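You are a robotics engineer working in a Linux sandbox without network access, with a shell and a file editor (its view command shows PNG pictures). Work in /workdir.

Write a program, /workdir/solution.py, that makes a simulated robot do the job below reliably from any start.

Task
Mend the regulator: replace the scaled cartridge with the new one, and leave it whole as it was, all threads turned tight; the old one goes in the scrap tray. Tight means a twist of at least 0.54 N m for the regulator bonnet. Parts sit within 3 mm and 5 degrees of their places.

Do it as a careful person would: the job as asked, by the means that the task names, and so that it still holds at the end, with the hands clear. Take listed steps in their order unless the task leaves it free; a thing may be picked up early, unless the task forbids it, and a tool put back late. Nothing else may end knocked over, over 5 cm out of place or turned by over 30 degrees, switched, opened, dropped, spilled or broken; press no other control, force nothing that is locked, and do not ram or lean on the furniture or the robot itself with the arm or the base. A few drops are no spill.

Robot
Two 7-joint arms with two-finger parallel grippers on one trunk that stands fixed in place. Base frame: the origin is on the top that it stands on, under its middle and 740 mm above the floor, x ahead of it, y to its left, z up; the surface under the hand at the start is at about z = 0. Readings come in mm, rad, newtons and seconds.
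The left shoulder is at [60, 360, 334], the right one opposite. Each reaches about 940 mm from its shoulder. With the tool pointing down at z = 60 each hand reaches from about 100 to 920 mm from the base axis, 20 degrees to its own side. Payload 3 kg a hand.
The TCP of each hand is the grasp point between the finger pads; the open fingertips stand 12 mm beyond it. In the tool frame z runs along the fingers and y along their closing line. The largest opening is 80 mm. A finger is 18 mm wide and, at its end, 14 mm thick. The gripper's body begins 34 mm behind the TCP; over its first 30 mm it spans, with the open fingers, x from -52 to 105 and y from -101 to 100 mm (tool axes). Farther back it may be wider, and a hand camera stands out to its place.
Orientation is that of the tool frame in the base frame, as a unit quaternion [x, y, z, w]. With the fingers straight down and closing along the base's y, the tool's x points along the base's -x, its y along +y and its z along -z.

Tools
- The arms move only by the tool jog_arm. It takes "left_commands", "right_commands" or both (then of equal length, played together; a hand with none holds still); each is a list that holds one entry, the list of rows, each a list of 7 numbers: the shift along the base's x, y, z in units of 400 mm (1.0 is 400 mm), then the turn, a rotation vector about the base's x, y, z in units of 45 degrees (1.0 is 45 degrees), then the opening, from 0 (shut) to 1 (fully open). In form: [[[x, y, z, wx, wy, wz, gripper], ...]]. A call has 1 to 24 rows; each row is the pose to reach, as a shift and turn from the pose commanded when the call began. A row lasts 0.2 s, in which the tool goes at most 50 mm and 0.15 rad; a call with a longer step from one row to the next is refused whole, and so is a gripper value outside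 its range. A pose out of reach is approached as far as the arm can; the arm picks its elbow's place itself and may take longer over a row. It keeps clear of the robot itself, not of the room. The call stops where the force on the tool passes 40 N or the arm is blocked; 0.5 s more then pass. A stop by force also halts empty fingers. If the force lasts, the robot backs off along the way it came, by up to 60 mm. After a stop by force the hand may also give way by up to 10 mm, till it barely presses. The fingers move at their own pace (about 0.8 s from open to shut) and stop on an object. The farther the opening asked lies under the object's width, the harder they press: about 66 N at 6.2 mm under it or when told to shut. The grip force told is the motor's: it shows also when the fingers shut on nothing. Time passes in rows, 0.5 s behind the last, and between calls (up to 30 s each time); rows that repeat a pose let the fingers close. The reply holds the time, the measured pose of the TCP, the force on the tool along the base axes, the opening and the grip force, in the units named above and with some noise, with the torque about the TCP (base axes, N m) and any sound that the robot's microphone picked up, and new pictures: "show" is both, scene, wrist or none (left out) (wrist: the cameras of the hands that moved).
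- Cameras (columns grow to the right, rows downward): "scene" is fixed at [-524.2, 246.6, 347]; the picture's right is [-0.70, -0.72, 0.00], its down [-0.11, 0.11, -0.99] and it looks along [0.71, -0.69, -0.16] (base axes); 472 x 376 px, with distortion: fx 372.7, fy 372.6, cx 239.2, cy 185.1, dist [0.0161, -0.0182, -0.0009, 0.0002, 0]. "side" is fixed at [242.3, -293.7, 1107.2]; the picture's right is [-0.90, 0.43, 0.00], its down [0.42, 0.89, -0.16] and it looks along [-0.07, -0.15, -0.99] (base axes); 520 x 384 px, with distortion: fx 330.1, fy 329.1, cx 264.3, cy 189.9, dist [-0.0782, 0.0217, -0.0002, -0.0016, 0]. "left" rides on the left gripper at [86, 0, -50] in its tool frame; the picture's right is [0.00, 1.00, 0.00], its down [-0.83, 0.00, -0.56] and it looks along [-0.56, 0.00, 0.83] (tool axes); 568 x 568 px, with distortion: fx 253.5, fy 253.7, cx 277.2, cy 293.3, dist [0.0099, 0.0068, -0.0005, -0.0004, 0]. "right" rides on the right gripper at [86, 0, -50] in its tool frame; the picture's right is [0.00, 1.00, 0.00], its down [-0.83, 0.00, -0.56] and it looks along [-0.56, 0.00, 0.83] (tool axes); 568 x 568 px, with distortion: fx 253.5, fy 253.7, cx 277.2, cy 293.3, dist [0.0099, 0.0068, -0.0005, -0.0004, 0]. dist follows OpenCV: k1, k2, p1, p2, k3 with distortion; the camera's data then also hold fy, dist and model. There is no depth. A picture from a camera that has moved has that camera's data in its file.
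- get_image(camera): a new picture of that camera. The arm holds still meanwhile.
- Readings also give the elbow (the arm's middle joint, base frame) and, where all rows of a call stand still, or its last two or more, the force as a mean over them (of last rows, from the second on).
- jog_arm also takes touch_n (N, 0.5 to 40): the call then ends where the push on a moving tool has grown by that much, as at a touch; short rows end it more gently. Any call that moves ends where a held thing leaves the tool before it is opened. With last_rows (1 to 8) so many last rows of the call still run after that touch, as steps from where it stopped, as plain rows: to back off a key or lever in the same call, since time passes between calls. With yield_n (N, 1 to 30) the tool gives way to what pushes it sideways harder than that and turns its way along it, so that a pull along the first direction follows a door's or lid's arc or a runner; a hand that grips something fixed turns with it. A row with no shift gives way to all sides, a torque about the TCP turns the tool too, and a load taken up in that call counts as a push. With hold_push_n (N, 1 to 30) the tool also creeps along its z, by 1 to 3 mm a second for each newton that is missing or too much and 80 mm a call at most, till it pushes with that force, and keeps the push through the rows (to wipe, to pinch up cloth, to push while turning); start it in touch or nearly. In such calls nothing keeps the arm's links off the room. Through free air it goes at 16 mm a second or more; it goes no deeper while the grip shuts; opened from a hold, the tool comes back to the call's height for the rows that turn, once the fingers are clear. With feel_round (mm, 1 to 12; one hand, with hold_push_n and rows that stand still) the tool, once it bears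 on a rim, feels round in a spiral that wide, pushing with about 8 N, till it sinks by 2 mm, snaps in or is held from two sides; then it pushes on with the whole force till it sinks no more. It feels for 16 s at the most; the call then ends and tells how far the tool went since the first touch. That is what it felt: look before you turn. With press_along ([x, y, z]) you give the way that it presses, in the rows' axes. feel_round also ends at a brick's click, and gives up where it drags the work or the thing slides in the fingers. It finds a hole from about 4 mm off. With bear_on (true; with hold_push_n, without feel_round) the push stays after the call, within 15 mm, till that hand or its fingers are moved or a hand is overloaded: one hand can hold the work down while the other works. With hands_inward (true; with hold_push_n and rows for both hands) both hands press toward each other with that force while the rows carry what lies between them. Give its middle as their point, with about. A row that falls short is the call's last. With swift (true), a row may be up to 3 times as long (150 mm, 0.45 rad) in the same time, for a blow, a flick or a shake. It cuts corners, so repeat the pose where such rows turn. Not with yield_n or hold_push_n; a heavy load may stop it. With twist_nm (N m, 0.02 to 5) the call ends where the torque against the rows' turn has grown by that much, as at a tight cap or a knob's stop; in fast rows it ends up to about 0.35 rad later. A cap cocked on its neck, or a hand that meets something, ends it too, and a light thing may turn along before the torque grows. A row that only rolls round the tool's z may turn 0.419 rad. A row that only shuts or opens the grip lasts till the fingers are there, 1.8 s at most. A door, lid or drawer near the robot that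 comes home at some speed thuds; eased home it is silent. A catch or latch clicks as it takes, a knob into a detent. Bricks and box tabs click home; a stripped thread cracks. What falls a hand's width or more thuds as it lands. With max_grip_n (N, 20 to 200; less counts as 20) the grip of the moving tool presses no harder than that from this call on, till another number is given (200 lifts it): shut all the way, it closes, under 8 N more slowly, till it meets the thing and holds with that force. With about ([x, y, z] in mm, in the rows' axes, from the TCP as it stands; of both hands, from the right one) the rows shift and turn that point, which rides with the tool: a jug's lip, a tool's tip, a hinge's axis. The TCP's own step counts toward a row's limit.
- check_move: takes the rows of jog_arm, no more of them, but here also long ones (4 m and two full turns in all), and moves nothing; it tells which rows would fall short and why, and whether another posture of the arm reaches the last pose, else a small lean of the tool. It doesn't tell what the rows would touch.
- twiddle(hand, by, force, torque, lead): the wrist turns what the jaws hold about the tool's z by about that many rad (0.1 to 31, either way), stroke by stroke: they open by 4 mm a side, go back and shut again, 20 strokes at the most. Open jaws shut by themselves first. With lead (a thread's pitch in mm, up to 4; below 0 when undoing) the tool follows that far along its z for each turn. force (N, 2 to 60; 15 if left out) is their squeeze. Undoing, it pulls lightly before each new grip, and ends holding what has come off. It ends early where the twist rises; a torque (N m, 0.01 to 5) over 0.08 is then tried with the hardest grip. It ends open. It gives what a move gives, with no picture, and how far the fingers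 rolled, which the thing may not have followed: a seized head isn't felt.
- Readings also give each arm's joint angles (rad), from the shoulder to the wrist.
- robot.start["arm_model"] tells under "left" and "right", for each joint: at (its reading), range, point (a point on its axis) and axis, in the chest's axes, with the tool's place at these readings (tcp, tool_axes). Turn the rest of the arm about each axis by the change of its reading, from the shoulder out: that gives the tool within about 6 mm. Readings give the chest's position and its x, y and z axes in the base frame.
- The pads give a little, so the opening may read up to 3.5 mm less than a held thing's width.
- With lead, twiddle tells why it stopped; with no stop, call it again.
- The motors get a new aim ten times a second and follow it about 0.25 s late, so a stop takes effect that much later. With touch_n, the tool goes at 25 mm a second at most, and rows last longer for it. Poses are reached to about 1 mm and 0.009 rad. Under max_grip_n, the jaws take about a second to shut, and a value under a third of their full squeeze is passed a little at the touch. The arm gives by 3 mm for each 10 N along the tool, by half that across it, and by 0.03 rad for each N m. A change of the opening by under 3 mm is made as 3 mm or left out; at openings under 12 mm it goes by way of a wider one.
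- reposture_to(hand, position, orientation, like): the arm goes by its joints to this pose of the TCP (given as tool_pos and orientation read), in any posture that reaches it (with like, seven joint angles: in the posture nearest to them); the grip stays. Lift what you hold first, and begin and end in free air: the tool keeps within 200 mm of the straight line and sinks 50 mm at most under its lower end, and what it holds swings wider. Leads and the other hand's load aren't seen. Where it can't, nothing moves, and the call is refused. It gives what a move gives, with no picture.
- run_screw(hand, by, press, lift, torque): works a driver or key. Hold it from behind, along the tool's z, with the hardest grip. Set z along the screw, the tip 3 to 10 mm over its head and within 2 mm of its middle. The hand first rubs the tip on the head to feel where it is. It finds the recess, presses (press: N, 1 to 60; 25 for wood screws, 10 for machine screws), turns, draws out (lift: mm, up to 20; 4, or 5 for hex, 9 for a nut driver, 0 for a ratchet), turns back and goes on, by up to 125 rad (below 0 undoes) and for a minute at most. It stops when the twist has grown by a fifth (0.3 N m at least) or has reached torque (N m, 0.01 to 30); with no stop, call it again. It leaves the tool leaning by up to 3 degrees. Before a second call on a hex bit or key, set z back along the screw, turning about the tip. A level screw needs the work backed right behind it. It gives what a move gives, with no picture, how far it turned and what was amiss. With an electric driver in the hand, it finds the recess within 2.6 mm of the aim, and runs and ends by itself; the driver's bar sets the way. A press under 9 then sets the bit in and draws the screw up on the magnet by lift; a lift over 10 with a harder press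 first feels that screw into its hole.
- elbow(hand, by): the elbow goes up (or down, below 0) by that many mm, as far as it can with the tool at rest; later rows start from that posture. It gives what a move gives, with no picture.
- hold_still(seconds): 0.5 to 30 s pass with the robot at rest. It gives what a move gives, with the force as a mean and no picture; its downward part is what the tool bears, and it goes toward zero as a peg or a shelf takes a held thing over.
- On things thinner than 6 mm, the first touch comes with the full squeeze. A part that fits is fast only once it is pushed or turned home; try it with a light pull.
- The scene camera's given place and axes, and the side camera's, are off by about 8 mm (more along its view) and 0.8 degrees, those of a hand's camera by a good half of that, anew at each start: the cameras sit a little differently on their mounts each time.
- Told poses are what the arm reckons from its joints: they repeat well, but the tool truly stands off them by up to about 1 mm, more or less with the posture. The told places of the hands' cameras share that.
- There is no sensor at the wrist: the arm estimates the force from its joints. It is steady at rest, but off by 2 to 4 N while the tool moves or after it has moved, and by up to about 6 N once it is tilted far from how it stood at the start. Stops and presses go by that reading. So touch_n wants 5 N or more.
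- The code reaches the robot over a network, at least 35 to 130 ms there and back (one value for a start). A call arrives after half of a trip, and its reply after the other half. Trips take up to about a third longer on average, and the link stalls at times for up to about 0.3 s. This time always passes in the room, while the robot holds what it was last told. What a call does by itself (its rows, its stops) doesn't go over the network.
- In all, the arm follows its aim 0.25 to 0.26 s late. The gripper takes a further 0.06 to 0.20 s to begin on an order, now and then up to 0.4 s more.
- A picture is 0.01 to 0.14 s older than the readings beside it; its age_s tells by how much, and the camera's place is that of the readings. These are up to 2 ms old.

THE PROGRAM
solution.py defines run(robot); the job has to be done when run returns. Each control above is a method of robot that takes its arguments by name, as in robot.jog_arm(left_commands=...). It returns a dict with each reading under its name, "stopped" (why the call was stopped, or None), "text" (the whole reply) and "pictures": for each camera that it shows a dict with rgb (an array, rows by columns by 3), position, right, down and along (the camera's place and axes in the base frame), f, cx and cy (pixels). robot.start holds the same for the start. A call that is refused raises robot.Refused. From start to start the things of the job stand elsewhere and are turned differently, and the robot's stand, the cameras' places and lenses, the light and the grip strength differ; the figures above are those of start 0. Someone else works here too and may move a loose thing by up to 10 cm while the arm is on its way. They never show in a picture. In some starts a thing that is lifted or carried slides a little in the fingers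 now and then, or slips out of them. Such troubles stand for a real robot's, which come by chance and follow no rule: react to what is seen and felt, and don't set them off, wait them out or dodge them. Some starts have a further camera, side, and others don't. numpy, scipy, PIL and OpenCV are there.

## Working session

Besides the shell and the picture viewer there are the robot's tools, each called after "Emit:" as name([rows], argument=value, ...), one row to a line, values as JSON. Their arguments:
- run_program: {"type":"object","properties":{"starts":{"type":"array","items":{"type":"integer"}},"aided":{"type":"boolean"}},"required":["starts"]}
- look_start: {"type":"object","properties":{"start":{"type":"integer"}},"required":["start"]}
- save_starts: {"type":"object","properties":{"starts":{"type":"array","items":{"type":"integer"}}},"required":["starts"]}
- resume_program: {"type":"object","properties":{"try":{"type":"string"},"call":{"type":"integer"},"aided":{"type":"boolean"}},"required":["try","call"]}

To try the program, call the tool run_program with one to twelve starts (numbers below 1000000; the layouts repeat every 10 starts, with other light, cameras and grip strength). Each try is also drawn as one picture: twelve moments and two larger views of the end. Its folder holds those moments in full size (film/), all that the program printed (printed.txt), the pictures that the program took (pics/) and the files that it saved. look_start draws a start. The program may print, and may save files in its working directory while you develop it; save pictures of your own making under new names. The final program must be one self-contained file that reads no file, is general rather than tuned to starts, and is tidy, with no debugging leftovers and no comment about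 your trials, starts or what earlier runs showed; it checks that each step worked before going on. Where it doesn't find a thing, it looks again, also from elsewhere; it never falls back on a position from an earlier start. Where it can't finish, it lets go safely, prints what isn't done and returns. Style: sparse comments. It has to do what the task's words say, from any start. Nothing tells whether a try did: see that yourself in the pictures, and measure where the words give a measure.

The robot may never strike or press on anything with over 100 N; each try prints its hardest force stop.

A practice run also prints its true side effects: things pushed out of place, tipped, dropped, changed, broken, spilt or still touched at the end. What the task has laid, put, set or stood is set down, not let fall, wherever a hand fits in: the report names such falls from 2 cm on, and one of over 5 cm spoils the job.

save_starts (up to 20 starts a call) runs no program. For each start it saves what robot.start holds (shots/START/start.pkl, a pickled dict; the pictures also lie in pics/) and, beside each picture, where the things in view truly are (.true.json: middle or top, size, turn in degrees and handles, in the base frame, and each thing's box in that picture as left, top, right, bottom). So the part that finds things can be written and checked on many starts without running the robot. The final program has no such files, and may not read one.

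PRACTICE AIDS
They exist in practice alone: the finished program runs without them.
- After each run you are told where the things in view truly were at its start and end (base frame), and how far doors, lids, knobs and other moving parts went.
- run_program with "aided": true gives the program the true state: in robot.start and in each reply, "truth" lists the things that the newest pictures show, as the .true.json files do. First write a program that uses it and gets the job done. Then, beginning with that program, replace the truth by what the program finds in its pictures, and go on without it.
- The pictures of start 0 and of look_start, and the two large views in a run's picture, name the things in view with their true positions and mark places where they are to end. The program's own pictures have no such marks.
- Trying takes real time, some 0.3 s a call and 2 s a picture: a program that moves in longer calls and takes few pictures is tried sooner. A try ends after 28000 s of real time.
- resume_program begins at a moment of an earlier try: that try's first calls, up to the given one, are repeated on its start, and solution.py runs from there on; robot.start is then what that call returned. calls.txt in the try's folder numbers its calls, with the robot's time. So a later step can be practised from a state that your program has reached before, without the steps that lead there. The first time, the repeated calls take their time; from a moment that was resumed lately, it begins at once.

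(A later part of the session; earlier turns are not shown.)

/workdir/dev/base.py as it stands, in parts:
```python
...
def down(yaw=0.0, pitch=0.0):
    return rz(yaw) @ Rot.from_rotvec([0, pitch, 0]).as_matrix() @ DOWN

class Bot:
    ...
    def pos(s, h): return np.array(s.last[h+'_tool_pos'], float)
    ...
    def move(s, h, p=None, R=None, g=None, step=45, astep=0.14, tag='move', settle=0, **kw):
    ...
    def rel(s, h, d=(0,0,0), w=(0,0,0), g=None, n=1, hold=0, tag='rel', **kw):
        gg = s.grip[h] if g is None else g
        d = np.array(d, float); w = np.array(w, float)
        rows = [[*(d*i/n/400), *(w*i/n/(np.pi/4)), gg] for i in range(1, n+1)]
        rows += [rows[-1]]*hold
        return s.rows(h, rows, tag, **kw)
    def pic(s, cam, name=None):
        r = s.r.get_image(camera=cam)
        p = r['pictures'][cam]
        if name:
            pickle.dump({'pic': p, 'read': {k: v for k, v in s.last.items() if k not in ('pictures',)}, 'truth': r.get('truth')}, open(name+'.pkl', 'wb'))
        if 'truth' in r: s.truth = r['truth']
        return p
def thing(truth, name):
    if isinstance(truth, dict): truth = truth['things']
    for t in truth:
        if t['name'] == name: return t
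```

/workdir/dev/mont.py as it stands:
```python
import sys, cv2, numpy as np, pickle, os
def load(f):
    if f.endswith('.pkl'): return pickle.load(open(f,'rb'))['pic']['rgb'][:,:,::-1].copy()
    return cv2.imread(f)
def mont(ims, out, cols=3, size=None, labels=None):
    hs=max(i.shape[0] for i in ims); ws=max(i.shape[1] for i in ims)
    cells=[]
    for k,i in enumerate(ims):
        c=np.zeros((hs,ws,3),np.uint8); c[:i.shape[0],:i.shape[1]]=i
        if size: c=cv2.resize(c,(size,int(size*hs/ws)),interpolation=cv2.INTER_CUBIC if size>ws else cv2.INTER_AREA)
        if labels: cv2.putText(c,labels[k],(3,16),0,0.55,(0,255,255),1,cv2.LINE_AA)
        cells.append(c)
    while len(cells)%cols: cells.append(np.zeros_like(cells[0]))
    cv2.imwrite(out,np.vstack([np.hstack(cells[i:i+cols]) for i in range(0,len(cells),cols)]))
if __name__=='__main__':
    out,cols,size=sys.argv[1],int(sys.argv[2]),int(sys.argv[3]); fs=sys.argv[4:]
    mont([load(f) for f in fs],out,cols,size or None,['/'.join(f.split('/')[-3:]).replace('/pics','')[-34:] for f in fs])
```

View /workdir/view/a.png

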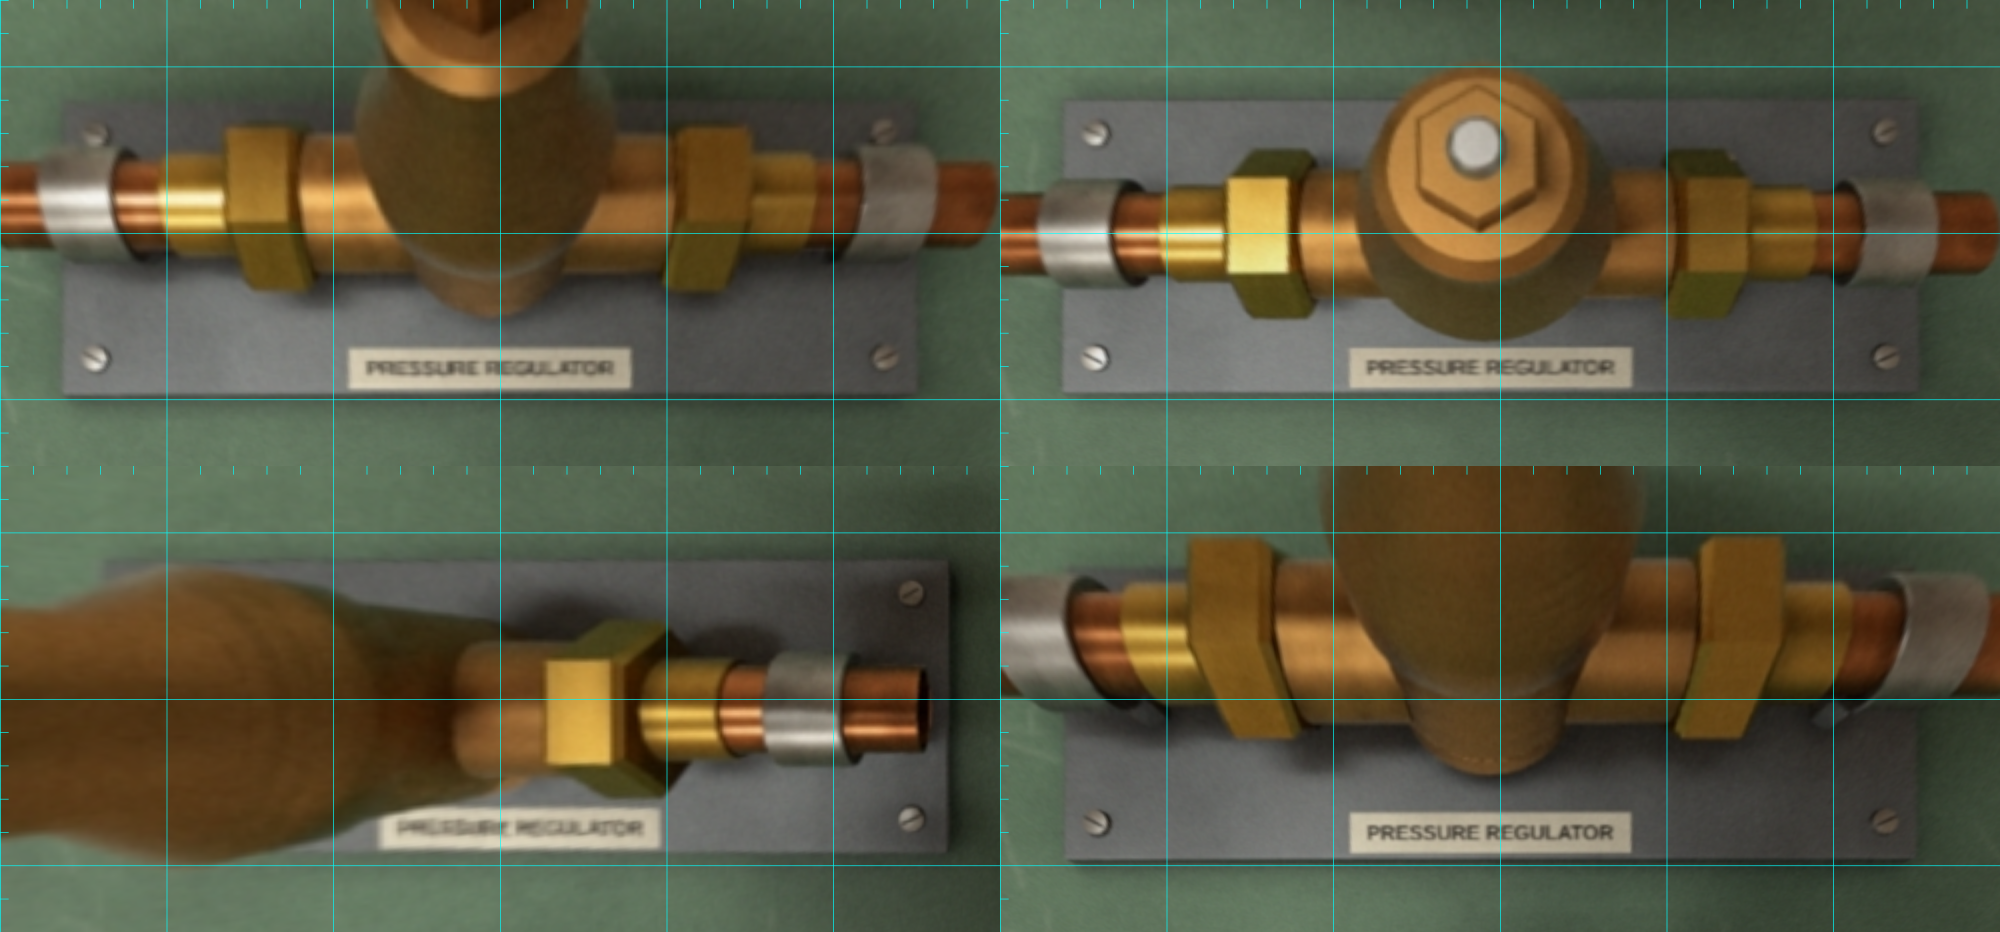

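```bash
cd /workdir; tail -1 runs/006_start3/calls.txt; cat > dev/e6.py <<'EOF'
def show(b, *names):
    for n in names:
        t = thing(b.last['truth'], n)
        print('   TRUE', n, t and (t.get('centre'), t['yaw'], t.get('tilt'), t.get('foot_top_z')))
def run(robot):
    b = Bot(robot)
    h = 'right'
    B = np.array([301.2, 49.7]); C = np.array([165, 62.])
    b.move(h, [*C, 180], down(np.pi/2))
    b.move(h, [*C, 90], down(np.pi/2), settle=2); b.pic(h, 'g0')
    b.move(h, [*C, 54], down(np.pi/2), settle=2, step=15); b.pic(h, 'g1')
    b.rel(h, g=0, hold=4, max_grip_n=200, tag='grip new'); b.pic(h, 'g2'); show(b, 'new cartridge')
    b.rel(h, d=(0,0,110), n=4, hold=2); b.pic(h, 'g3'); show(b, 'new cartridge')
    b.move(h, [*B, 160], down(np.pi/2), settle=2); b.pic(h, 'g4')
    for off in [(4,0),(3,0),(2,0),(-2,0),(0,2),(0,-2),(1,0),(0,0)]:
        b.move(h, [*(B+off), 136], down(np.pi/2), settle=2, tag='OFF %s' % (off,))
        r = b.rel(h, d=(0,0,-18), n=9, touch_n=6, tag='  down')
        b.rel(h, hold=3, tag='  hold')
        b.rel(h, d=(0,0,136-b.pos(h)[2]), n=2, hold=1, tag='  up')
    for i in range(24):
        b.rel(h, d=(0,0,-2 if i < 20 else -3), hold=2, tag='push')
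        if b.last[h+'_force'][2] > 28: break
    b.pic(h, 'g5'); show(b, 'new cartridge')
    b.rel(h, g=0.6, hold=3, tag='open')
    b.rel(h, d=(0,0,40), n=2, hold=2); b.pic(h, 'g6'); show(b, 'new cartridge')
    b.move(h, [*B, 170], down(np.pi/2))
    S = np.array([390, -89.4])
    b.move(h, [*S, 170], down(np.pi/2))
    b.move(h, [*S, 70], down(np.pi/2), settle=2); b.pic(h, 'g7')
    b.move(h, [*S, 34], down(np.pi/2), settle=2, step=15)
    b.rel(h, g=0, hold=4, max_grip_n=200, tag='grip spring'); b.pic(h, 'g8'); show(b, 'regulator spring')
    b.rel(h, d=(0,0,130), n=4, hold=2)
    b.move(h, [*B, 160], down(np.pi/2), settle=2); b.pic(h, 'g9')
    for off in [(4,0),(3,0),(2,0),(-2,0),(0,2),(0,-2),(1,0),(0,0)]:
        b.move(h, [*(B+off), 134], down(np.pi/2), settle=2, tag='OFF %s' % (off,))
        r = b.rel(h, d=(0,0,-26), n=13, touch_n=6, tag='  down')
        b.rel(h, hold=3, tag='  hold')
        if off != (0,0): b.rel(h, d=(0,0,134-b.pos(h)[2]), n=2, hold=1, tag='  up')
    b.rel(h, g=0.6, hold=3, tag='open')
    b.rel(h, d=(0,0,40), n=2, hold=2); b.pic(h, 'h0'); show(b, 'regulator spring')
    b.move(h, [*B, 220], down(np.pi/2))
    S = np.array([300, -159.7])
    b.move(h, [*S, 220], down(np.pi/2))
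    b.move(h, [*S, 120], down(np.pi/2), settle=2, g=0.7); b.pic(h, 'h1')
    b.move(h, [*S, 55], down(np.pi/2), settle=2, step=15)
    b.rel(h, g=0, hold=4, max_grip_n=200, tag='grip bonnet'); b.pic(h, 'h2'); show(b, 'regulator bonnet')
    b.move(h, [*S, 200], down(np.pi/2))
    b.move(h, [*B, 200], down(np.pi/2), settle=2); b.pic(h, 'h3')
    for off in [(4,0),(3,0),(2,0),(-2,0),(0,2),(0,-2),(1,0),(0,0)]:
        b.move(h, [*(B+off), 185], down(np.pi/2), settle=2, tag='OFF %s' % (off,))
        r = b.rel(h, d=(0,0,-66), n=22, touch_n=6, tag='  down')
        b.rel(h, hold=3, tag='  hold'); show(b, 'regulator bonnet')
        if off != (0,0): b.rel(h, d=(0,0,185-b.pos(h)[2]), n=4, hold=1, tag='  up')
EOF
cat dev/base.py dev/e6.py > solution.py
```

```text
107 224.8 s jog_arm
```

Emit:
resume_program(try="006_start3", call=107, aided=true)

```text
start 3: the program ran to its end; ended at 444 s after 156 calls; force stops 4, the hardest at 47 N; side effects: prv bonnet is still touched; picture: runs/008_start3/film.png
truly, at the start (base frame, mm): new cartridge middle [165.0, 62.0, 28.0], turned -28.0 degrees; regulator bonnet middle [301.0, 50.0, 106.0], turned -90.0 degrees; scrap tray top [116.0, -109.0, 4.0], turned 89.0 degrees; leaflet middle [583.0, 70.0, 133.0], turned -90.0 degrees; diaphragm box middle [661.0, 550.0, 30.0], turned -86.0 degrees; bonnet spanner middle [451.0, -310.0, 22.0], turned 0.0 degrees; tool rest middle [451.0, -310.0, 10.0], turned 0.0 degrees
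truly, at the end (base frame, mm): new cartridge middle [301.0, 50.0, 66.0], turned -29.0 degrees; regulator bonnet middle [301.0, 50.0, 112.0], turned -180.0 degrees; scaled cartridge middle [130.0, -106.0, 32.0], turned -89.0 degrees; scrap tray top [116.0, -109.0, 4.0], turned 89.0 degrees; scrap tray middle [116.0, -109.0, 13.0], turned 89.0 degrees; leaflet middle [583.0, 70.0, 133.0], turned -90.0 degrees; bonnet spanner middle [451.0, -310.0, 22.0], turned 0.0 degrees; diaphragm box middle [661.0, 550.0, 30.0], turned -86.0 degrees; tool rest middle [451.0, -310.0, 10.0], turned 0.0 degrees
 126.2] yaw 90.0 F [-0.2, 9.4, -18.1] T [-0.01, 0.82, 0.09] gap 34.0 gf 67.8 q [-0.002, 0.323, 0.986, 2.454, -0.499, 0.572, -0.178] stop None
     ["right joints allow a turn about the tool's z of: [2.443, -3.84]", 'stops so far: 2, the hardest at 40 N']
   TRUE regulator bonnet ([301.0, 50.0, 112.0], -180.0, 0, [71.0, 153.0])
  up t 440.8 p [301.4, 50.2, 126.1] yaw 89.8 F [-5.9, -7.3, 9.8] T [-0.26, -0.75, 0.19] gap 34.0 gf 67.5 q [-0.002, 0.323, 0.984, 2.454, -0.497, 0.572, -0.18] stop stopped in row 2 (right hand): the force on the tool passed its limit at 47 N (the readings are from after the stop); the commanded pose is now the measured one
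     ["right joints allow a turn about the tool's z of: [2.443, -3.84]", 'stops so far: 3, the hardest at 47 N', 'stopped in row 2 (right hand): the force on the tool passed its limit at 47 N (the readings are from after the stop); the commanded pose is now the measured one']
OFF (0, 0) t 441.6 p [301.3, 50.2, 126.1] yaw 89.8 F [-2.5, -3.6, 2.0] T [0.15, -0.21, 0.11] gap 34.0 gf 68.5 q [-0.003, 0.323, 0.986, 2.454, -0.496, 0.572, -0.182] stop stopped in row 2 (right hand): the force on the tool passed its limit at 42 N (the readings are from after the stop); the commanded pose is now the measured one
     ["right joints allow a turn about the tool's z of: [2.443, -3.84]", 'stops so far: 4, the hardest at 47 N', 'stopped in row 2 (right hand): the force on the tool passed its limit at 42 N (the readings are from after the stop); the commanded pose is now the measured one']
  down t 442.3 p [301.3, 50.3, 126.0] yaw 89.8 F [-6.7, -8.3, 10.8] T [-0.1, -0.99, 0.13] gap 34.0 gf 67.8 q [-0.005, 0.326, 0.988, 2.452, -0.492, 0.574, -0.185] stop stopped in row 1 (right hand): the force on the tool changed by as much as was asked; the commanded pose now lies on the row's line, as far along as the tool got
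     ["right joints allow a turn about the tool's z of: [2.443, -3.84]", 'stops so far: 4, the hardest at 47 N', "stopped in row 1 (right hand): the force on the tool changed by as much as was asked; the commanded pose now lies on the row's line, as far along as the tool got"]
  hold t 443.6 p [301.3, 50.2, 126.0] yaw 89.8 F [-3.2, -6.5, 5.9] T [0.1, -0.32, 0.1] gap 34.0 gf 68.1 q [-0.007, 0.326, 0.99, 2.452, -0.49, 0.574, -0.187] stop None
     ["right joints allow a turn about the tool's z of: [2.443, -3.84]", 'stops so far: 4, the hardest at 47 N']
   TRUE regulator bonnet ([301.0, 50.0, 112.0], -180.0, 0, [71.0, 153.0])
```

```bash
cd /workdir; cat runs/008_start3/printed.txt | grep -v 'joints allow' | sed -E 's/ q \[[^]]*\]//; s/stopped in //; s/\(right hand\): the force on the tool//' | cut -c1-165; python3 dev/mont.py view/a.png 4 480 runs/008_start3/[gh]?.pkl
```

```text
move t 226.1 p [164.7, 61.5, 179.9] yaw 90.4 F [-1.7, 0.1, -0.3] T [0.05, -0.05, 0.07] gap 47.5 gf 0.1 stop None
move t 227.4 p [165.6, 62.8, 90.5] yaw 90.0 F [1.2, 0.4, 0.1] T [0.04, 0.26, 0.15] gap 47.5 gf 0.1 stop None
move t 229.1 p [165.2, 61.9, 53.0] yaw 90.0 F [-1.5, 1.4, 0.7] T [-0.08, 0.02, 0.15] gap 47.5 gf 0.0 stop None
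grip new t 231.1 p [165.1, 61.9, 53.0] yaw 90.0 F [-1.2, 1.3, 1.4] T [-0.05, -0.03, 0.1] gap 14.3 gf 68.6 stop None
   TRUE new cartridge ([165.0, 62.0, 28.0], -28.0, 0, [0.0, 56.0])
rel t 233.0 p [164.5, 61.8, 164.1] yaw 90.0 F [0.1, 0.6, -1.0] T [0.02, 0.12, 0.06] gap 14.3 gf 67.7 stop None
   TRUE new cartridge ([164.0, 62.0, 139.0], -28.0, 0, [111.0, 167.0])
move t 234.8 p [301.2, 49.5, 159.0] yaw 90.0 F [-0.6, 0.3, 0.7] T [-0.02, 0.08, 0.12] gap 14.3 gf 67.8 stop None
OFF (4, 0) t 236.0 p [305.3, 50.3, 136.6] yaw 90.0 F [-1.4, 0.5, 0.7] T [-0.04, -0.06, 0.05] gap 14.3 gf 68.3 stop None
  down t 237.9 p [305.6, 50.5, 126.9] yaw 90.0 F [-1.9, -1.5, 1.5] T [0.14, 0.0, 0.02] gap 14.3 gf 68.1 stop row 7  changed by as much as was asked; the commanded po
  hold t 239.2 p [305.8, 49.6, 127.1] yaw 90.0 F [-1.8, -0.9, 1.4] T [0.08, -0.03, 0.04] gap 14.3 gf 68.0 stop None
  up t 240.4 p [305.8, 49.6, 135.2] yaw 90.0 F [-0.5, -0.8, -0.2] T [0.08, 0.11, 0.02] gap 14.3 gf 68.2 stop None
OFF (3, 0) t 241.5 p [304.2, 49.5, 136.5] yaw 90.0 F [-0.6, -0.4, -0.1] T [0.07, 0.07, 0.04] gap 14.3 gf 68.2 stop None
  down t 243.8 p [302.8, 50.2, 123.8] yaw 89.9 F [-3.8, 0.9, 2.0] T [-0.08, 0.11, 0.02] gap 14.3 gf 67.5 stop row 9  changed by as much as was asked; the commanded p
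  hold t 245.2 p [302.7, 50.3, 123.8] yaw 89.8 F [-4.5, 0.6, 2.5] T [-0.08, 0.21, 0.08] gap 14.3 gf 68.0 stop None
  up t 246.3 p [304.1, 49.3, 135.8] yaw 89.8 F [-0.3, 2.0, -0.1] T [0.0, 0.01, 0.01] gap 14.3 gf 67.8 stop None
OFF (2, 0) t 247.4 p [303.0, 50.7, 136.4] yaw 89.8 F [-0.2, 1.2, -0.6] T [0.08, 0.01, 0.03] gap 14.3 gf 67.8 stop None
  down t 249.6 p [302.6, 50.7, 123.7] yaw 89.8 F [-0.1, 1.8, 0.7] T [-0.05, 0.03, 0.06] gap 14.3 gf 68.2 stop row 8  changed by as much as was asked; the commanded p
  hold t 251.1 p [302.6, 50.7, 123.7] yaw 90.0 F [-0.1, 1.8, 0.9] T [-0.05, 0.07, 0.15] gap 14.6 gf 68.1 stop None
  up t 252.2 p [302.3, 49.8, 136.0] yaw 89.8 F [0.0, 2.0, -0.7] T [-0.15, 0.06, 0.01] gap 14.6 gf 67.9 stop None
OFF (-2, 0) t 253.3 p [300.4, 49.8, 135.7] yaw 89.8 F [-0.1, 1.8, -1.4] T [-0.1, 0.07, 0.08] gap 14.6 gf 67.6 stop None
  down t 255.5 p [300.0, 50.0, 123.9] yaw 90.3 F [-0.5, 1.4, 0.1] T [0.03, -0.03, 0.06] gap 14.6 gf 67.8 stop row 8  changed by as much as was asked; the commanded p
  hold t 256.9 p [300.0, 50.0, 123.9] yaw 90.3 F [-0.5, 1.4, -0.1] T [0.03, 0.0, 0.07] gap 14.6 gf 67.8 stop None
  up t 258.0 p [299.4, 50.5, 136.2] yaw 90.4 F [0.6, 1.0, -0.7] T [0.04, 0.17, 0.08] gap 14.6 gf 68.3 stop None
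OFF (0, 2) t 259.2 p [301.1, 51.6, 135.8] yaw 89.9 F [0.5, 1.5, -0.3] T [-0.02, 0.15, 0.07] gap 14.6 gf 68.3 stop None
  down t 261.3 p [301.6, 51.5, 123.8] yaw 89.9 F [0.2, 1.3, 0.1] T [0.06, 0.13, 0.12] gap 14.6 gf 68.2 stop row 8  changed by as much as was asked; the commanded pos
  hold t 262.6 p [301.6, 51.5, 123.8] yaw 89.9 F [0.4, 1.5, -0.1] T [0.08, 0.17, 0.15] gap 14.6 gf 68.3 stop None
  up t 263.8 p [301.2, 51.5, 135.8] yaw 89.9 F [0.7, 0.1, -0.9] T [0.13, 0.11, 0.07] gap 14.6 gf 67.6 stop None
OFF (0, -2) t 264.9 p [301.3, 48.0, 136.6] yaw 89.9 F [1.3, -0.4, -1.2] T [0.19, 0.21, 0.15] gap 14.6 gf 68.3 stop None
  down t 267.2 p [301.6, 48.8, 123.7] yaw 89.8 F [1.2, 3.0, -0.6] T [0.21, 0.33, 0.23] gap 14.6 gf 68.1 stop row 9  changed by as much as was asked; the commanded po
  hold t 268.5 p [301.6, 48.8, 123.7] yaw 89.8 F [1.2, 2.8, -0.4] T [0.21, 0.31, 0.22] gap 14.6 gf 67.7 stop None
  up t 269.6 p [301.8, 47.8, 136.0] yaw 89.8 F [-0.3, -0.9, -1.7] T [0.11, 0.09, 0.21] gap 14.6 gf 68.0 stop None
OFF (1, 0) t 270.8 p [301.6, 49.7, 136.5] yaw 89.9 F [-0.2, -1.7, -1.2] T [0.19, 0.07, 0.27] gap 14.6 gf 68.7 stop None
  down t 273.1 p [302.3, 49.9, 123.2] yaw 89.8 F [-0.2, -0.5, -0.8] T [0.29, 0.13, 0.27] gap 14.6 gf 68.4 stop row 9  changed by as much as was asked; the commanded 
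  hold t 274.4 p [302.3, 49.9, 123.2] yaw 89.8 F [-0.5, -0.2, -1.4] T [0.28, 0.16, 0.26] gap 14.6 gf 67.5 stop None
  up t 275.6 p [301.9, 49.7, 136.5] yaw 89.8 F [-0.3, 0.4, -0.7] T [-0.04, 0.08, 0.16] gap 14.6 gf 67.8 stop None
OFF (0, 0) t 276.7 p [301.3, 49.6, 136.2] yaw 90.4 F [-0.4, 0.8, -0.8] T [-0.07, 0.08, 0.18] gap 14.6 gf 68.3 stop None
  down t 279.4 p [301.5, 50.3, 120.4] yaw 90.4 F [1.0, 1.5, -2.9] T [-0.12, 0.05, 0.23] gap 14.6 gf 67.9 stop row 9  changed by as much as was asked; the commanded p
  hold t 280.8 p [301.5, 50.1, 120.4] yaw 90.4 F [1.0, 4.3, -4.1] T [-0.03, 0.1, 0.23] gap 14.6 gf 68.6 stop None
  up t 282.0 p [301.2, 49.8, 136.5] yaw 90.3 F [0.1, 0.2, -0.8] T [0.02, 0.18, 0.07] gap 14.6 gf 67.8 stop None
push t 283.1 p [301.0, 49.5, 135.1] yaw 90.4 F [0.1, 0.4, -0.3] T [-0.02, 0.16, 0.07] gap 14.6 gf 67.7 stop None
push t 284.2 p [301.1, 49.8, 133.1] yaw 90.4 F [0.4, 0.1, -0.4] T [0.0, 0.21, 0.09] gap 14.6 gf 67.8 stop None
push t 285.4 p [300.9, 49.6, 131.0] yaw 90.4 F [0.2, 0.2, -1.1] T [-0.01, 0.18, 0.08] gap 14.6 gf 67.5 stop None
push t 286.5 p [300.9, 49.4, 128.8] yaw 90.4 F [-0.1, 0.2, -1.0] T [-0.03, 0.09, 0.1] gap 14.6 gf 68.0 stop None
push t 287.7 p [301.2, 49.6, 127.2] yaw 90.4 F [0.0, 0.3, -0.2] T [-0.02, 0.09, 0.13] gap 14.6 gf 67.7 stop None
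push t 288.8 p [301.2, 49.5, 124.9] yaw 90.4 F [0.3, 0.4, -0.4] T [-0.03, 0.1, 0.08] gap 14.6 gf 68.1 stop None
push t 290.0 p [301.2, 49.6, 123.4] yaw 90.3 F [0.3, -0.5, 2.0] T [0.05, 0.09, 0.03] gap 14.6 gf 67.8 stop None
push t 291.1 p [301.4, 49.7, 122.8] yaw 90.3 F [-0.2, -1.2, 4.9] T [0.0, 0.07, 0.04] gap 14.6 gf 68.1 stop None
push t 292.2 p [301.2, 50.3, 120.9] yaw 90.5 F [-0.2, -0.8, 4.6] T [0.0, 0.09, 0.09] gap 14.6 gf 67.4 stop None
push t 293.4 p [301.3, 50.2, 120.4] yaw 90.5 F [-0.9, -0.2, 9.5] T [-0.01, 0.14, 0.08] gap 14.6 gf 68.1 stop None
push t 294.5 p [302.0, 50.2, 119.2] yaw 90.5 F [-1.0, 0.1, 10.2] T [-0.01, 0.1, 0.05] gap 14.6 gf 68.0 stop None
push t 295.7 p [301.6, 50.0, 117.4] yaw 90.4 F [-0.3, 0.4, 10.7] T [0.01, -0.04, 0.06] gap 14.6 gf 68.0 stop None
push t 296.8 p [301.8, 50.2, 115.1] yaw 90.4 F [-0.5, -0.7, 10.6] T [0.05, -0.09, 0.04] gap 14.6 gf 67.8 stop None
push t 298.0 p [301.8, 50.1, 113.4] yaw 90.4 F [0.1, -0.7, 11.1] T [0.03, 0.01, 0.05] gap 14.6 gf 68.0 stop None
push t 299.1 p [301.6, 50.6, 111.3] yaw 90.4 F [-0.4, -0.6, 10.6] T [0.02, -0.04, 0.05] gap 14.6 gf 68.4 stop None
push t 300.3 p [301.9, 50.6, 109.5] yaw 90.4 F [-2.7, -1.6, 11.4] T [0.02, 0.03, 0.05] gap 14.6 gf 68.1 stop None
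push t 301.4 p [301.8, 50.5, 107.8] yaw 90.5 F [-0.6, -1.1, 10.6] T [0.01, 0.04, 0.07] gap 14.6 gf 67.8 stop None
push t 302.5 p [301.9, 50.6, 105.1] yaw 90.5 F [-1.5, -1.5, 10.8] T [0.0, 0.17, 0.06] gap 14.6 gf 67.8 stop None
push t 303.7 p [301.7, 50.5, 103.2] yaw 90.4 F [0.1, -0.6, 9.7] T [-0.02, 0.07, 0.09] gap 14.6 gf 67.8 stop None
push t 304.8 p [301.9, 50.5, 101.2] yaw 90.4 F [-2.0, -1.2, 10.1] T [-0.05, 0.12, 0.05] gap 14.6 gf 68.0 stop None
push t 306.0 p [301.9, 50.4, 98.4] yaw 90.4 F [-0.6, -0.5, 9.6] T [-0.07, 0.13, 0.06] gap 14.6 gf 68.3 stop None
push t 307.1 p [301.7, 50.5, 95.1] yaw 90.4 F [-0.3, -1.8, 9.4] T [0.0, 0.08, 0.06] gap 14.6 gf 67.7 stop None
push t 308.2 p [301.7, 50.2, 92.4] yaw 90.4 F [-2.5, -2.7, 10.0] T [0.03, 0.07, 0.04] gap 14.6 gf 68.1 stop None
push t 309.4 p [301.7, 50.5, 90.7] yaw 90.5 F [-1.6, -3.0, 13.0] T [0.05, 0.02, 0.05] gap 14.6 gf 68.4 stop None
   TRUE new cartridge ([301.0, 50.0, 66.0], -29.0, 0, [38.0, 94.0])
open t 311.6 p [301.7, 50.5, 90.7] yaw 90.5 F [-1.0, -0.7, -1.8] T [0.09, 0.05, 0.05] gap 47.8 gf 0.1 stop None
rel t 312.9 p [300.6, 49.5, 124.6] yaw 90.0 F [0.2, 0.3, -0.1] T [0.06, 0.1, 0.06] gap 47.8 gf 0.0 stop None
   TRUE new cartridge ([301.0, 50.0, 66.0], -29.0, 0, [38.0, 94.0])
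move t 314.0 p [301.5, 49.8, 171.1] yaw 90.0 F [0.1, 0.4, 0.3] T [-0.06, 0.1, 0.07] gap 47.8 gf 0.0 stop None
move t 315.3 p [390.3, -89.9, 168.8] yaw 90.2 F [-1.0, 0.6, -0.6] T [0.02, -0.01, 0.03] gap 47.8 gf 0.0 stop None
move t 316.8 p [390.4, -89.0, 70.1] yaw 90.2 F [-0.1, 0.6, 0.2] T [-0.1, 0.1, 0.1] gap 47.8 gf 0.2 stop None
move t 318.4 p [389.3, -89.2, 34.6] yaw 89.7 F [-0.1, 1.9, -0.4] T [-0.11, 0.02, 0.17] gap 47.8 gf 0.0 stop None
grip spring t 320.4 p [389.3, -89.2, 34.6] yaw 89.7 F [-0.1, 1.9, -0.4] T [-0.1, 0.02, 0.17] gap 24.3 gf 67.8 stop None
   TRUE regulator spring ([389.0, -89.0, 21.0], -90.0, 0, [0.0, 42.0])
rel t 322.2 p [390.1, -89.3, 164.2] yaw 89.8 F [-0.2, 1.1, -0.8] T [-0.07, 0.09, 0.11] gap 24.3 gf 68.5 stop None
move t 323.9 p [300.7, 49.6, 159.9] yaw 90.0 F [-0.2, 0.4, -0.6] T [0.05, 0.12, 0.13] gap 24.3 gf 67.9 stop None
OFF (4, 0) t 325.1 p [305.1, 49.4, 133.8] yaw 90.0 F [-0.9, -0.2, 0.0] T [0.11, 0.09, 0.0] gap 24.3 gf 67.4 stop None
  down t 326.9 p [305.8, 50.5, 128.6] yaw 90.0 F [-0.5, -0.3, 0.7] T [0.12, 0.03, -0.03] gap 24.3 gf 67.9 stop row 6  changed by as much as was asked; the commanded 
  hold t 328.2 p [305.6, 49.6, 128.7] yaw 90.0 F [-0.3, -0.4, -0.1] T [0.1, 0.08, -0.01] gap 24.3 gf 67.8 stop None
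  up t 329.4 p [305.3, 49.6, 134.2] yaw 90.0 F [-0.4, 0.3, -0.3] T [0.03, 0.1, -0.01] gap 24.3 gf 68.2 stop None
OFF (3, 0) t 330.5 p [304.5, 49.7, 133.8] yaw 90.0 F [-0.3, 0.3, -0.2] T [0.02, 0.1, 0.01] gap 24.3 gf 68.3 stop None
  down t 332.2 p [304.1, 49.9, 127.5] yaw 90.0 F [-1.0, -0.3, 0.5] T [0.07, 0.14, 0.0] gap 24.3 gf 67.9 stop row 6  changed by as much as was asked; the commanded po
  hold t 333.6 p [304.1, 49.9, 127.5] yaw 90.0 F [-1.0, -0.2, 0.5] T [0.08, 0.13, -0.01] gap 24.3 gf 67.8 stop None
  up t 334.7 p [304.2, 49.5, 134.0] yaw 90.0 F [0.0, 0.3, -0.7] T [-0.01, 0.09, -0.02] gap 24.3 gf 67.5 stop None
OFF (2, 0) t 335.9 p [303.0, 49.7, 133.9] yaw 90.0 F [0.0, -0.2, -0.5] T [0.05, 0.06, -0.01] gap 24.3 gf 68.0 stop None
  down t 338.8 p [302.8, 50.3, 112.7] yaw 90.0 F [-1.6, -0.1, -1.1] T [0.03, -0.16, 0.09] gap 24.3 gf 67.8 stop row 12  passed its limit at 40 N (the readings are fr
  hold t 340.1 p [302.7, 50.3, 112.7] yaw 90.0 F [-1.6, -0.1, -1.4] T [0.02, -0.14, 0.09] gap 24.3 gf 68.0 stop None
  up t 341.3 p [302.8, 50.0, 134.5] yaw 90.0 F [-1.7, 1.0, -0.8] T [-0.1, -0.1, 0.01] gap 24.3 gf 67.5 stop None
OFF (-2, 0) t 342.4 p [299.2, 50.0, 133.4] yaw 90.0 F [-1.0, 0.4, -0.9] T [0.02, -0.06, 0.02] gap 24.3 gf 68.0 stop None
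  down t 344.1 p [299.8, 50.7, 127.2] yaw 90.0 F [0.9, 0.7, 0.4] T [-0.02, -0.05, 0.02] gap 24.3 gf 67.5 stop row 6  changed by as much as was asked; the commanded p
  hold t 345.5 p [299.8, 50.6, 127.2] yaw 90.0 F [1.3, 1.2, 0.5] T [-0.01, -0.07, 0.02] gap 24.3 gf 68.2 stop None
  up t 346.6 p [299.8, 49.8, 133.5] yaw 90.0 F [-0.9, 0.6, -1.9] T [-0.08, 0.08, -0.03] gap 24.3 gf 68.5 stop None
OFF (0, 2) t 347.7 p [300.8, 51.9, 134.4] yaw 90.0 F [-1.7, 1.1, -1.2] T [-0.12, -0.04, 0.01] gap 24.3 gf 67.7 stop None
  down t 349.5 p [301.1, 51.7, 126.8] yaw 90.0 F [-0.8, -0.5, 1.0] T [-0.05, 0.02, 0.08] gap 24.3 gf 67.9 stop row 6  changed by as much as was asked; the commanded 
  hold t 350.9 p [301.1, 51.7, 126.8] yaw 90.0 F [-0.8, -0.4, 0.7] T [-0.02, 0.03, 0.08] gap 24.3 gf 68.2 stop None
  up t 352.0 p [300.5, 52.0, 133.7] yaw 90.0 F [0.0, 0.0, 0.0] T [0.12, 0.19, 0.08] gap 24.3 gf 67.8 stop None
OFF (0, -2) t 353.2 p [301.3, 47.5, 133.9] yaw 90.0 F [-0.3, 0.0, -0.2] T [0.14, 0.15, 0.03] gap 24.3 gf 68.3 stop None
  down t 355.0 p [301.4, 48.9, 126.6] yaw 90.0 F [0.0, 3.3, 1.1] T [0.03, 0.17, 0.03] gap 24.3 gf 67.9 stop row 6  changed by as much as was asked; the commanded pos
  hold t 356.4 p [301.4, 48.4, 127.0] yaw 90.0 F [-0.1, 3.5, 1.3] T [0.04, 0.19, 0.04] gap 24.3 gf 68.1 stop None
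  up t 357.5 p [301.4, 47.6, 133.7] yaw 90.0 F [0.5, 1.1, -0.5] T [-0.1, 0.25, 0.07] gap 24.3 gf 68.1 stop None
OFF (1, 0) t 358.7 p [302.1, 49.7, 133.5] yaw 90.0 F [1.0, 1.4, -0.5] T [-0.13, 0.25, 0.04] gap 24.3 gf 68.1 stop None
  down t 361.7 p [302.6, 49.9, 112.6] yaw 90.0 F [0.9, 1.5, 1.1] T [-0.13, 0.18, 0.18] gap 24.3 gf 68.2 stop row 13  changed by as much as was asked; the commanded p
  hold t 363.1 p [302.6, 49.9, 112.6] yaw 90.0 F [1.0, 1.6, 0.9] T [-0.13, 0.18, 0.17] gap 24.3 gf 68.7 stop None
  up t 364.2 p [301.9, 49.6, 134.1] yaw 90.0 F [-0.5, -0.1, 1.0] T [0.11, 0.02, 0.1] gap 24.3 gf 67.6 stop None
OFF (0, 0) t 365.4 p [302.0, 49.6, 134.1] yaw 90.0 F [-0.5, -0.1, 1.1] T [0.1, 0.01, 0.11] gap 24.3 gf 68.2 stop None
  down t 368.5 p [301.2, 50.2, 112.5] yaw 90.0 F [-0.2, -0.3, 1.1] T [0.07, 0.01, 0.16] gap 24.3 gf 67.9 stop row 13  passed its limit at 40 N (the readings are from
  hold t 369.8 p [301.1, 50.1, 112.5] yaw 90.0 F [-0.3, -0.1, 0.5] T [0.07, 0.01, 0.16] gap 24.3 gf 67.9 stop None
open t 371.6 p [301.1, 50.1, 112.4] yaw 90.0 F [-0.3, -0.2, 0.7] T [0.07, 0.01, 0.16] gap 48.3 gf 0.0 stop None
rel t 372.9 p [300.9, 49.9, 152.3] yaw 90.0 F [-0.8, 0.9, -0.2] T [0.0, 0.02, 0.15] gap 48.3 gf 0.0 stop None
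   TRUE regulator spring ([301.0, 50.0, 99.0], -90.0, 0, [78.0, 120.0])
move t 373.9 p [301.7, 49.6, 220.8] yaw 90.0 F [0.2, 1.6, 0.2] T [-0.08, 0.11, 0.16] gap 48.3 gf 0.1 stop None
move t 375.5 p [300.2, -159.1, 219.8] yaw 90.2 F [0.3, 0.1, 0.6] T [0.06, 0.08, 0.09] gap 48.3 gf 0.1 stop None
move t 377.0 p [299.7, -160.2, 119.5] yaw 89.6 F [2.2, 1.3, -1.3] T [-0.02, 0.28, 0.02] gap 56.4 gf 0.1 stop None
move t 379.0 p [300.4, -159.3, 55.3] yaw 90.0 F [-0.7, -0.1, -1.0] T [0.1, 0.11, 0.08] gap 56.4 gf 0.2 stop None
grip bonnet t 381.0 p [300.0, -159.5, 55.3] yaw 90.0 F [-1.7, -0.4, -0.6] T [0.09, -0.06, 0.02] gap 34.0 gf 67.8 stop None
   TRUE regulator bonnet ([300.0, -160.0, 41.0], -180.0, 0, [0.0, 82.0])
move t 383.6 p [300.7, -159.3, 200.1] yaw 90.2 F [-1.2, 0.3, -1.4] T [0.07, -0.08, -0.02] gap 34.0 gf 68.0 stop None
move t 385.6 p [301.1, 49.4, 199.7] yaw 90.0 F [-0.6, 0.7, -2.0] T [0.13, 0.13, 0.3] gap 34.0 gf 68.2 stop None
OFF (4, 0) t 387.6 p [304.3, 49.9, 185.3] yaw 90.0 F [-1.1, -0.2, -2.3] T [0.14, -0.13, 0.26] gap 34.0 gf 67.8 stop None
  down t 391.3 p [304.0, 50.5, 144.0] yaw 90.0 F [0.8, 0.1, 0.9] T [0.21, 0.17, -0.03] gap 34.0 gf 67.9 stop row 16  changed by as much as was asked; the commanded p
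  hold t 392.7 p [304.0, 50.4, 144.0] yaw 90.0 F [0.9, 0.3, 0.0] T [0.23, 0.16, -0.03] gap 34.0 gf 67.8 stop None
   TRUE regulator bonnet ([304.0, 50.0, 130.0], -180.0, 0, [89.0, 171.0])
  up t 394.2 p [304.5, 49.2, 185.1] yaw 90.0 F [-2.1, -0.4, -3.2] T [0.1, 0.0, 0.06] gap 34.0 gf 68.0 stop None
OFF (3, 0) t 395.4 p [304.1, 50.1, 185.1] yaw 90.0 F [-1.8, -0.6, -2.8] T [0.11, 0.04, 0.06] gap 34.0 gf 68.1 stop None
  down t 399.0 p [304.1, 51.0, 144.2] yaw 90.0 F [-0.7, 0.8, -1.3] T [-0.09, 0.07, 0.21] gap 34.0 gf 68.0 stop row 16  changed by as much as was asked; the commanded
  hold t 400.4 p [304.0, 50.2, 144.3] yaw 90.0 F [-0.7, 1.0, -0.6] T [-0.06, 0.12, 0.22] gap 34.0 gf 68.3 stop None
   TRUE regulator bonnet ([304.0, 50.0, 130.0], -180.0, 0, [89.0, 171.0])
  up t 401.9 p [304.3, 50.4, 185.0] yaw 90.0 F [0.0, 0.6, -2.1] T [-0.01, 0.12, 0.04] gap 34.0 gf 68.4 stop None
OFF (2, 0) t 403.0 p [302.9, 49.1, 185.2] yaw 90.0 F [0.1, 0.1, -1.7] T [0.04, 0.13, 0.07] gap 34.0 gf 67.6 stop None
  down t 406.7 p [303.2, 49.9, 144.5] yaw 90.0 F [0.4, 0.8, -1.1] T [0.01, 0.12, 0.14] gap 34.0 gf 67.6 stop row 15  changed by as much as was asked; the commanded p
  hold t 408.0 p [303.1, 49.9, 144.3] yaw 90.0 F [0.2, 0.9, 0.0] T [0.01, 0.13, 0.14] gap 34.0 gf 67.7 stop None
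   TRUE regulator bonnet ([303.0, 50.0, 130.0], -180.0, 0, [89.0, 171.0])
  up t 409.6 p [303.0, 49.5, 184.9] yaw 90.0 F [-0.1, 0.5, -2.4] T [0.03, 0.15, 0.12] gap 34.0 gf 68.1 stop None
OFF (-2, 0) t 410.7 p [299.2, 49.5, 185.2] yaw 90.0 F [0.4, 0.2, -1.9] T [0.12, 0.17, 0.02] gap 34.0 gf 68.0 stop None
  down t 414.4 p [299.7, 49.8, 143.7] yaw 90.0 F [-0.9, 0.4, -1.5] T [-0.01, 0.01, 0.13] gap 34.0 gf 68.2 stop row 16  changed by as much as was asked; the commanded
  hold t 415.8 p [299.6, 50.0, 143.7] yaw 90.0 F [-0.7, 0.3, -2.7] T [-0.02, 0.0, 0.12] gap 34.0 gf 68.2 stop None
   TRUE regulator bonnet ([299.0, 50.0, 130.0], -180.0, 0, [89.0, 171.0])
  up t 417.3 p [299.2, 49.3, 185.4] yaw 90.0 F [0.4, 0.9, -2.5] T [-0.08, 0.18, 0.03] gap 34.0 gf 68.4 stop None
OFF (0, 2) t 418.4 p [300.9, 51.9, 184.6] yaw 90.0 F [0.5, 0.3, -1.5] T [0.05, 0.19, 0.11] gap 34.0 gf 68.1 stop None
  down t 422.1 p [301.4, 52.6, 144.3] yaw 90.0 F [0.4, 1.1, -2.1] T [-0.07, 0.16, 0.04] gap 34.0 gf 67.9 stop row 15  changed by as much as was asked; the commanded 
  hold t 423.4 p [301.4, 52.6, 144.5] yaw 90.0 F [0.2, 1.2, -1.9] T [-0.09, 0.14, 0.04] gap 34.0 gf 67.6 stop None
   TRUE regulator bonnet ([301.0, 52.0, 130.0], -180.0, 0, [89.0, 171.0])
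  up t 424.9 p [301.7, 51.9, 185.0] yaw 90.0 F [1.2, 1.2, -1.7] T [-0.07, 0.25, 0.14] gap 34.0 gf 68.3 stop None
OFF (0, -2) t 426.1 p [300.4, 47.8, 184.2] yaw 90.0 F [1.5, 1.0, -1.4] T [-0.02, 0.32, 0.11] gap 34.0 gf 68.2 stop None
  down t 429.6 p [300.5, 48.0, 145.2] yaw 90.0 F [-0.6, -0.9, -1.2] T [0.11, 0.03, -0.04] gap 34.0 gf 68.2 stop row 15  changed by as much as was asked; the commande
  hold t 431.0 p [300.6, 48.0, 145.3] yaw 90.0 F [-0.7, -1.1, -1.2] T [0.13, 0.02, -0.04] gap 34.0 gf 67.9 stop None
   TRUE regulator bonnet ([300.0, 48.0, 131.0], -180.0, 0, [90.0, 173.0])
  up t 432.5 p [300.7, 47.8, 184.8] yaw 90.0 F [0.4, -0.9, -2.3] T [0.07, 0.16, 0.1] gap 34.0 gf 68.2 stop None
OFF (1, 0) t 433.7 p [302.2, 49.9, 184.4] yaw 90.0 F [-0.2, -0.7, -2.4] T [0.06, 0.1, 0.16] gap 34.0 gf 67.5 stop None
  down t 438.5 p [301.3, 50.2, 126.3] yaw 90.0 F [2.9, 4.9, -12.2] T [0.38, 0.84, 0.09] gap 34.0 gf 67.4 stop row 22  changed by as much as was asked; the commanded 
  hold t 439.9 p [301.3, 50.2, 126.2] yaw 90.0 F [-0.2, 9.4, -18.1] T [-0.01, 0.82, 0.09] gap 34.0 gf 67.8 stop None
   TRUE regulator bonnet ([301.0, 50.0, 112.0], -180.0, 0, [71.0, 153.0])
  up t 440.8 p [301.4, 50.2, 126.1] yaw 89.8 F [-5.9, -7.3, 9.8] T [-0.26, -0.75, 0.19] gap 34.0 gf 67.5 stop row 2  passed its limit at 47 N (the readings are from 
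OFF (0, 0) t 441.6 p [301.3, 50.2, 126.1] yaw 89.8 F [-2.5, -3.6, 2.0] T [0.15, -0.21, 0.11] gap 34.0 gf 68.5 stop row 2  passed its limit at 42 N (the readings are 
  down t 442.3 p [301.3, 50.3, 126.0] yaw 89.8 F [-6.7, -8.3, 10.8] T [-0.1, -0.99, 0.13] gap 34.0 gf 67.8 stop row 1  changed by as much as was asked; the commanded
  hold t 443.6 p [301.3, 50.2, 126.0] yaw 89.8 F [-3.2, -6.5, 5.9] T [0.1, -0.32, 0.1] gap 34.0 gf 68.1 stop None
   TRUE regulator bonnet ([301.0, 50.0, 112.0], -180.0, 0, [71.0, 153.0])
```

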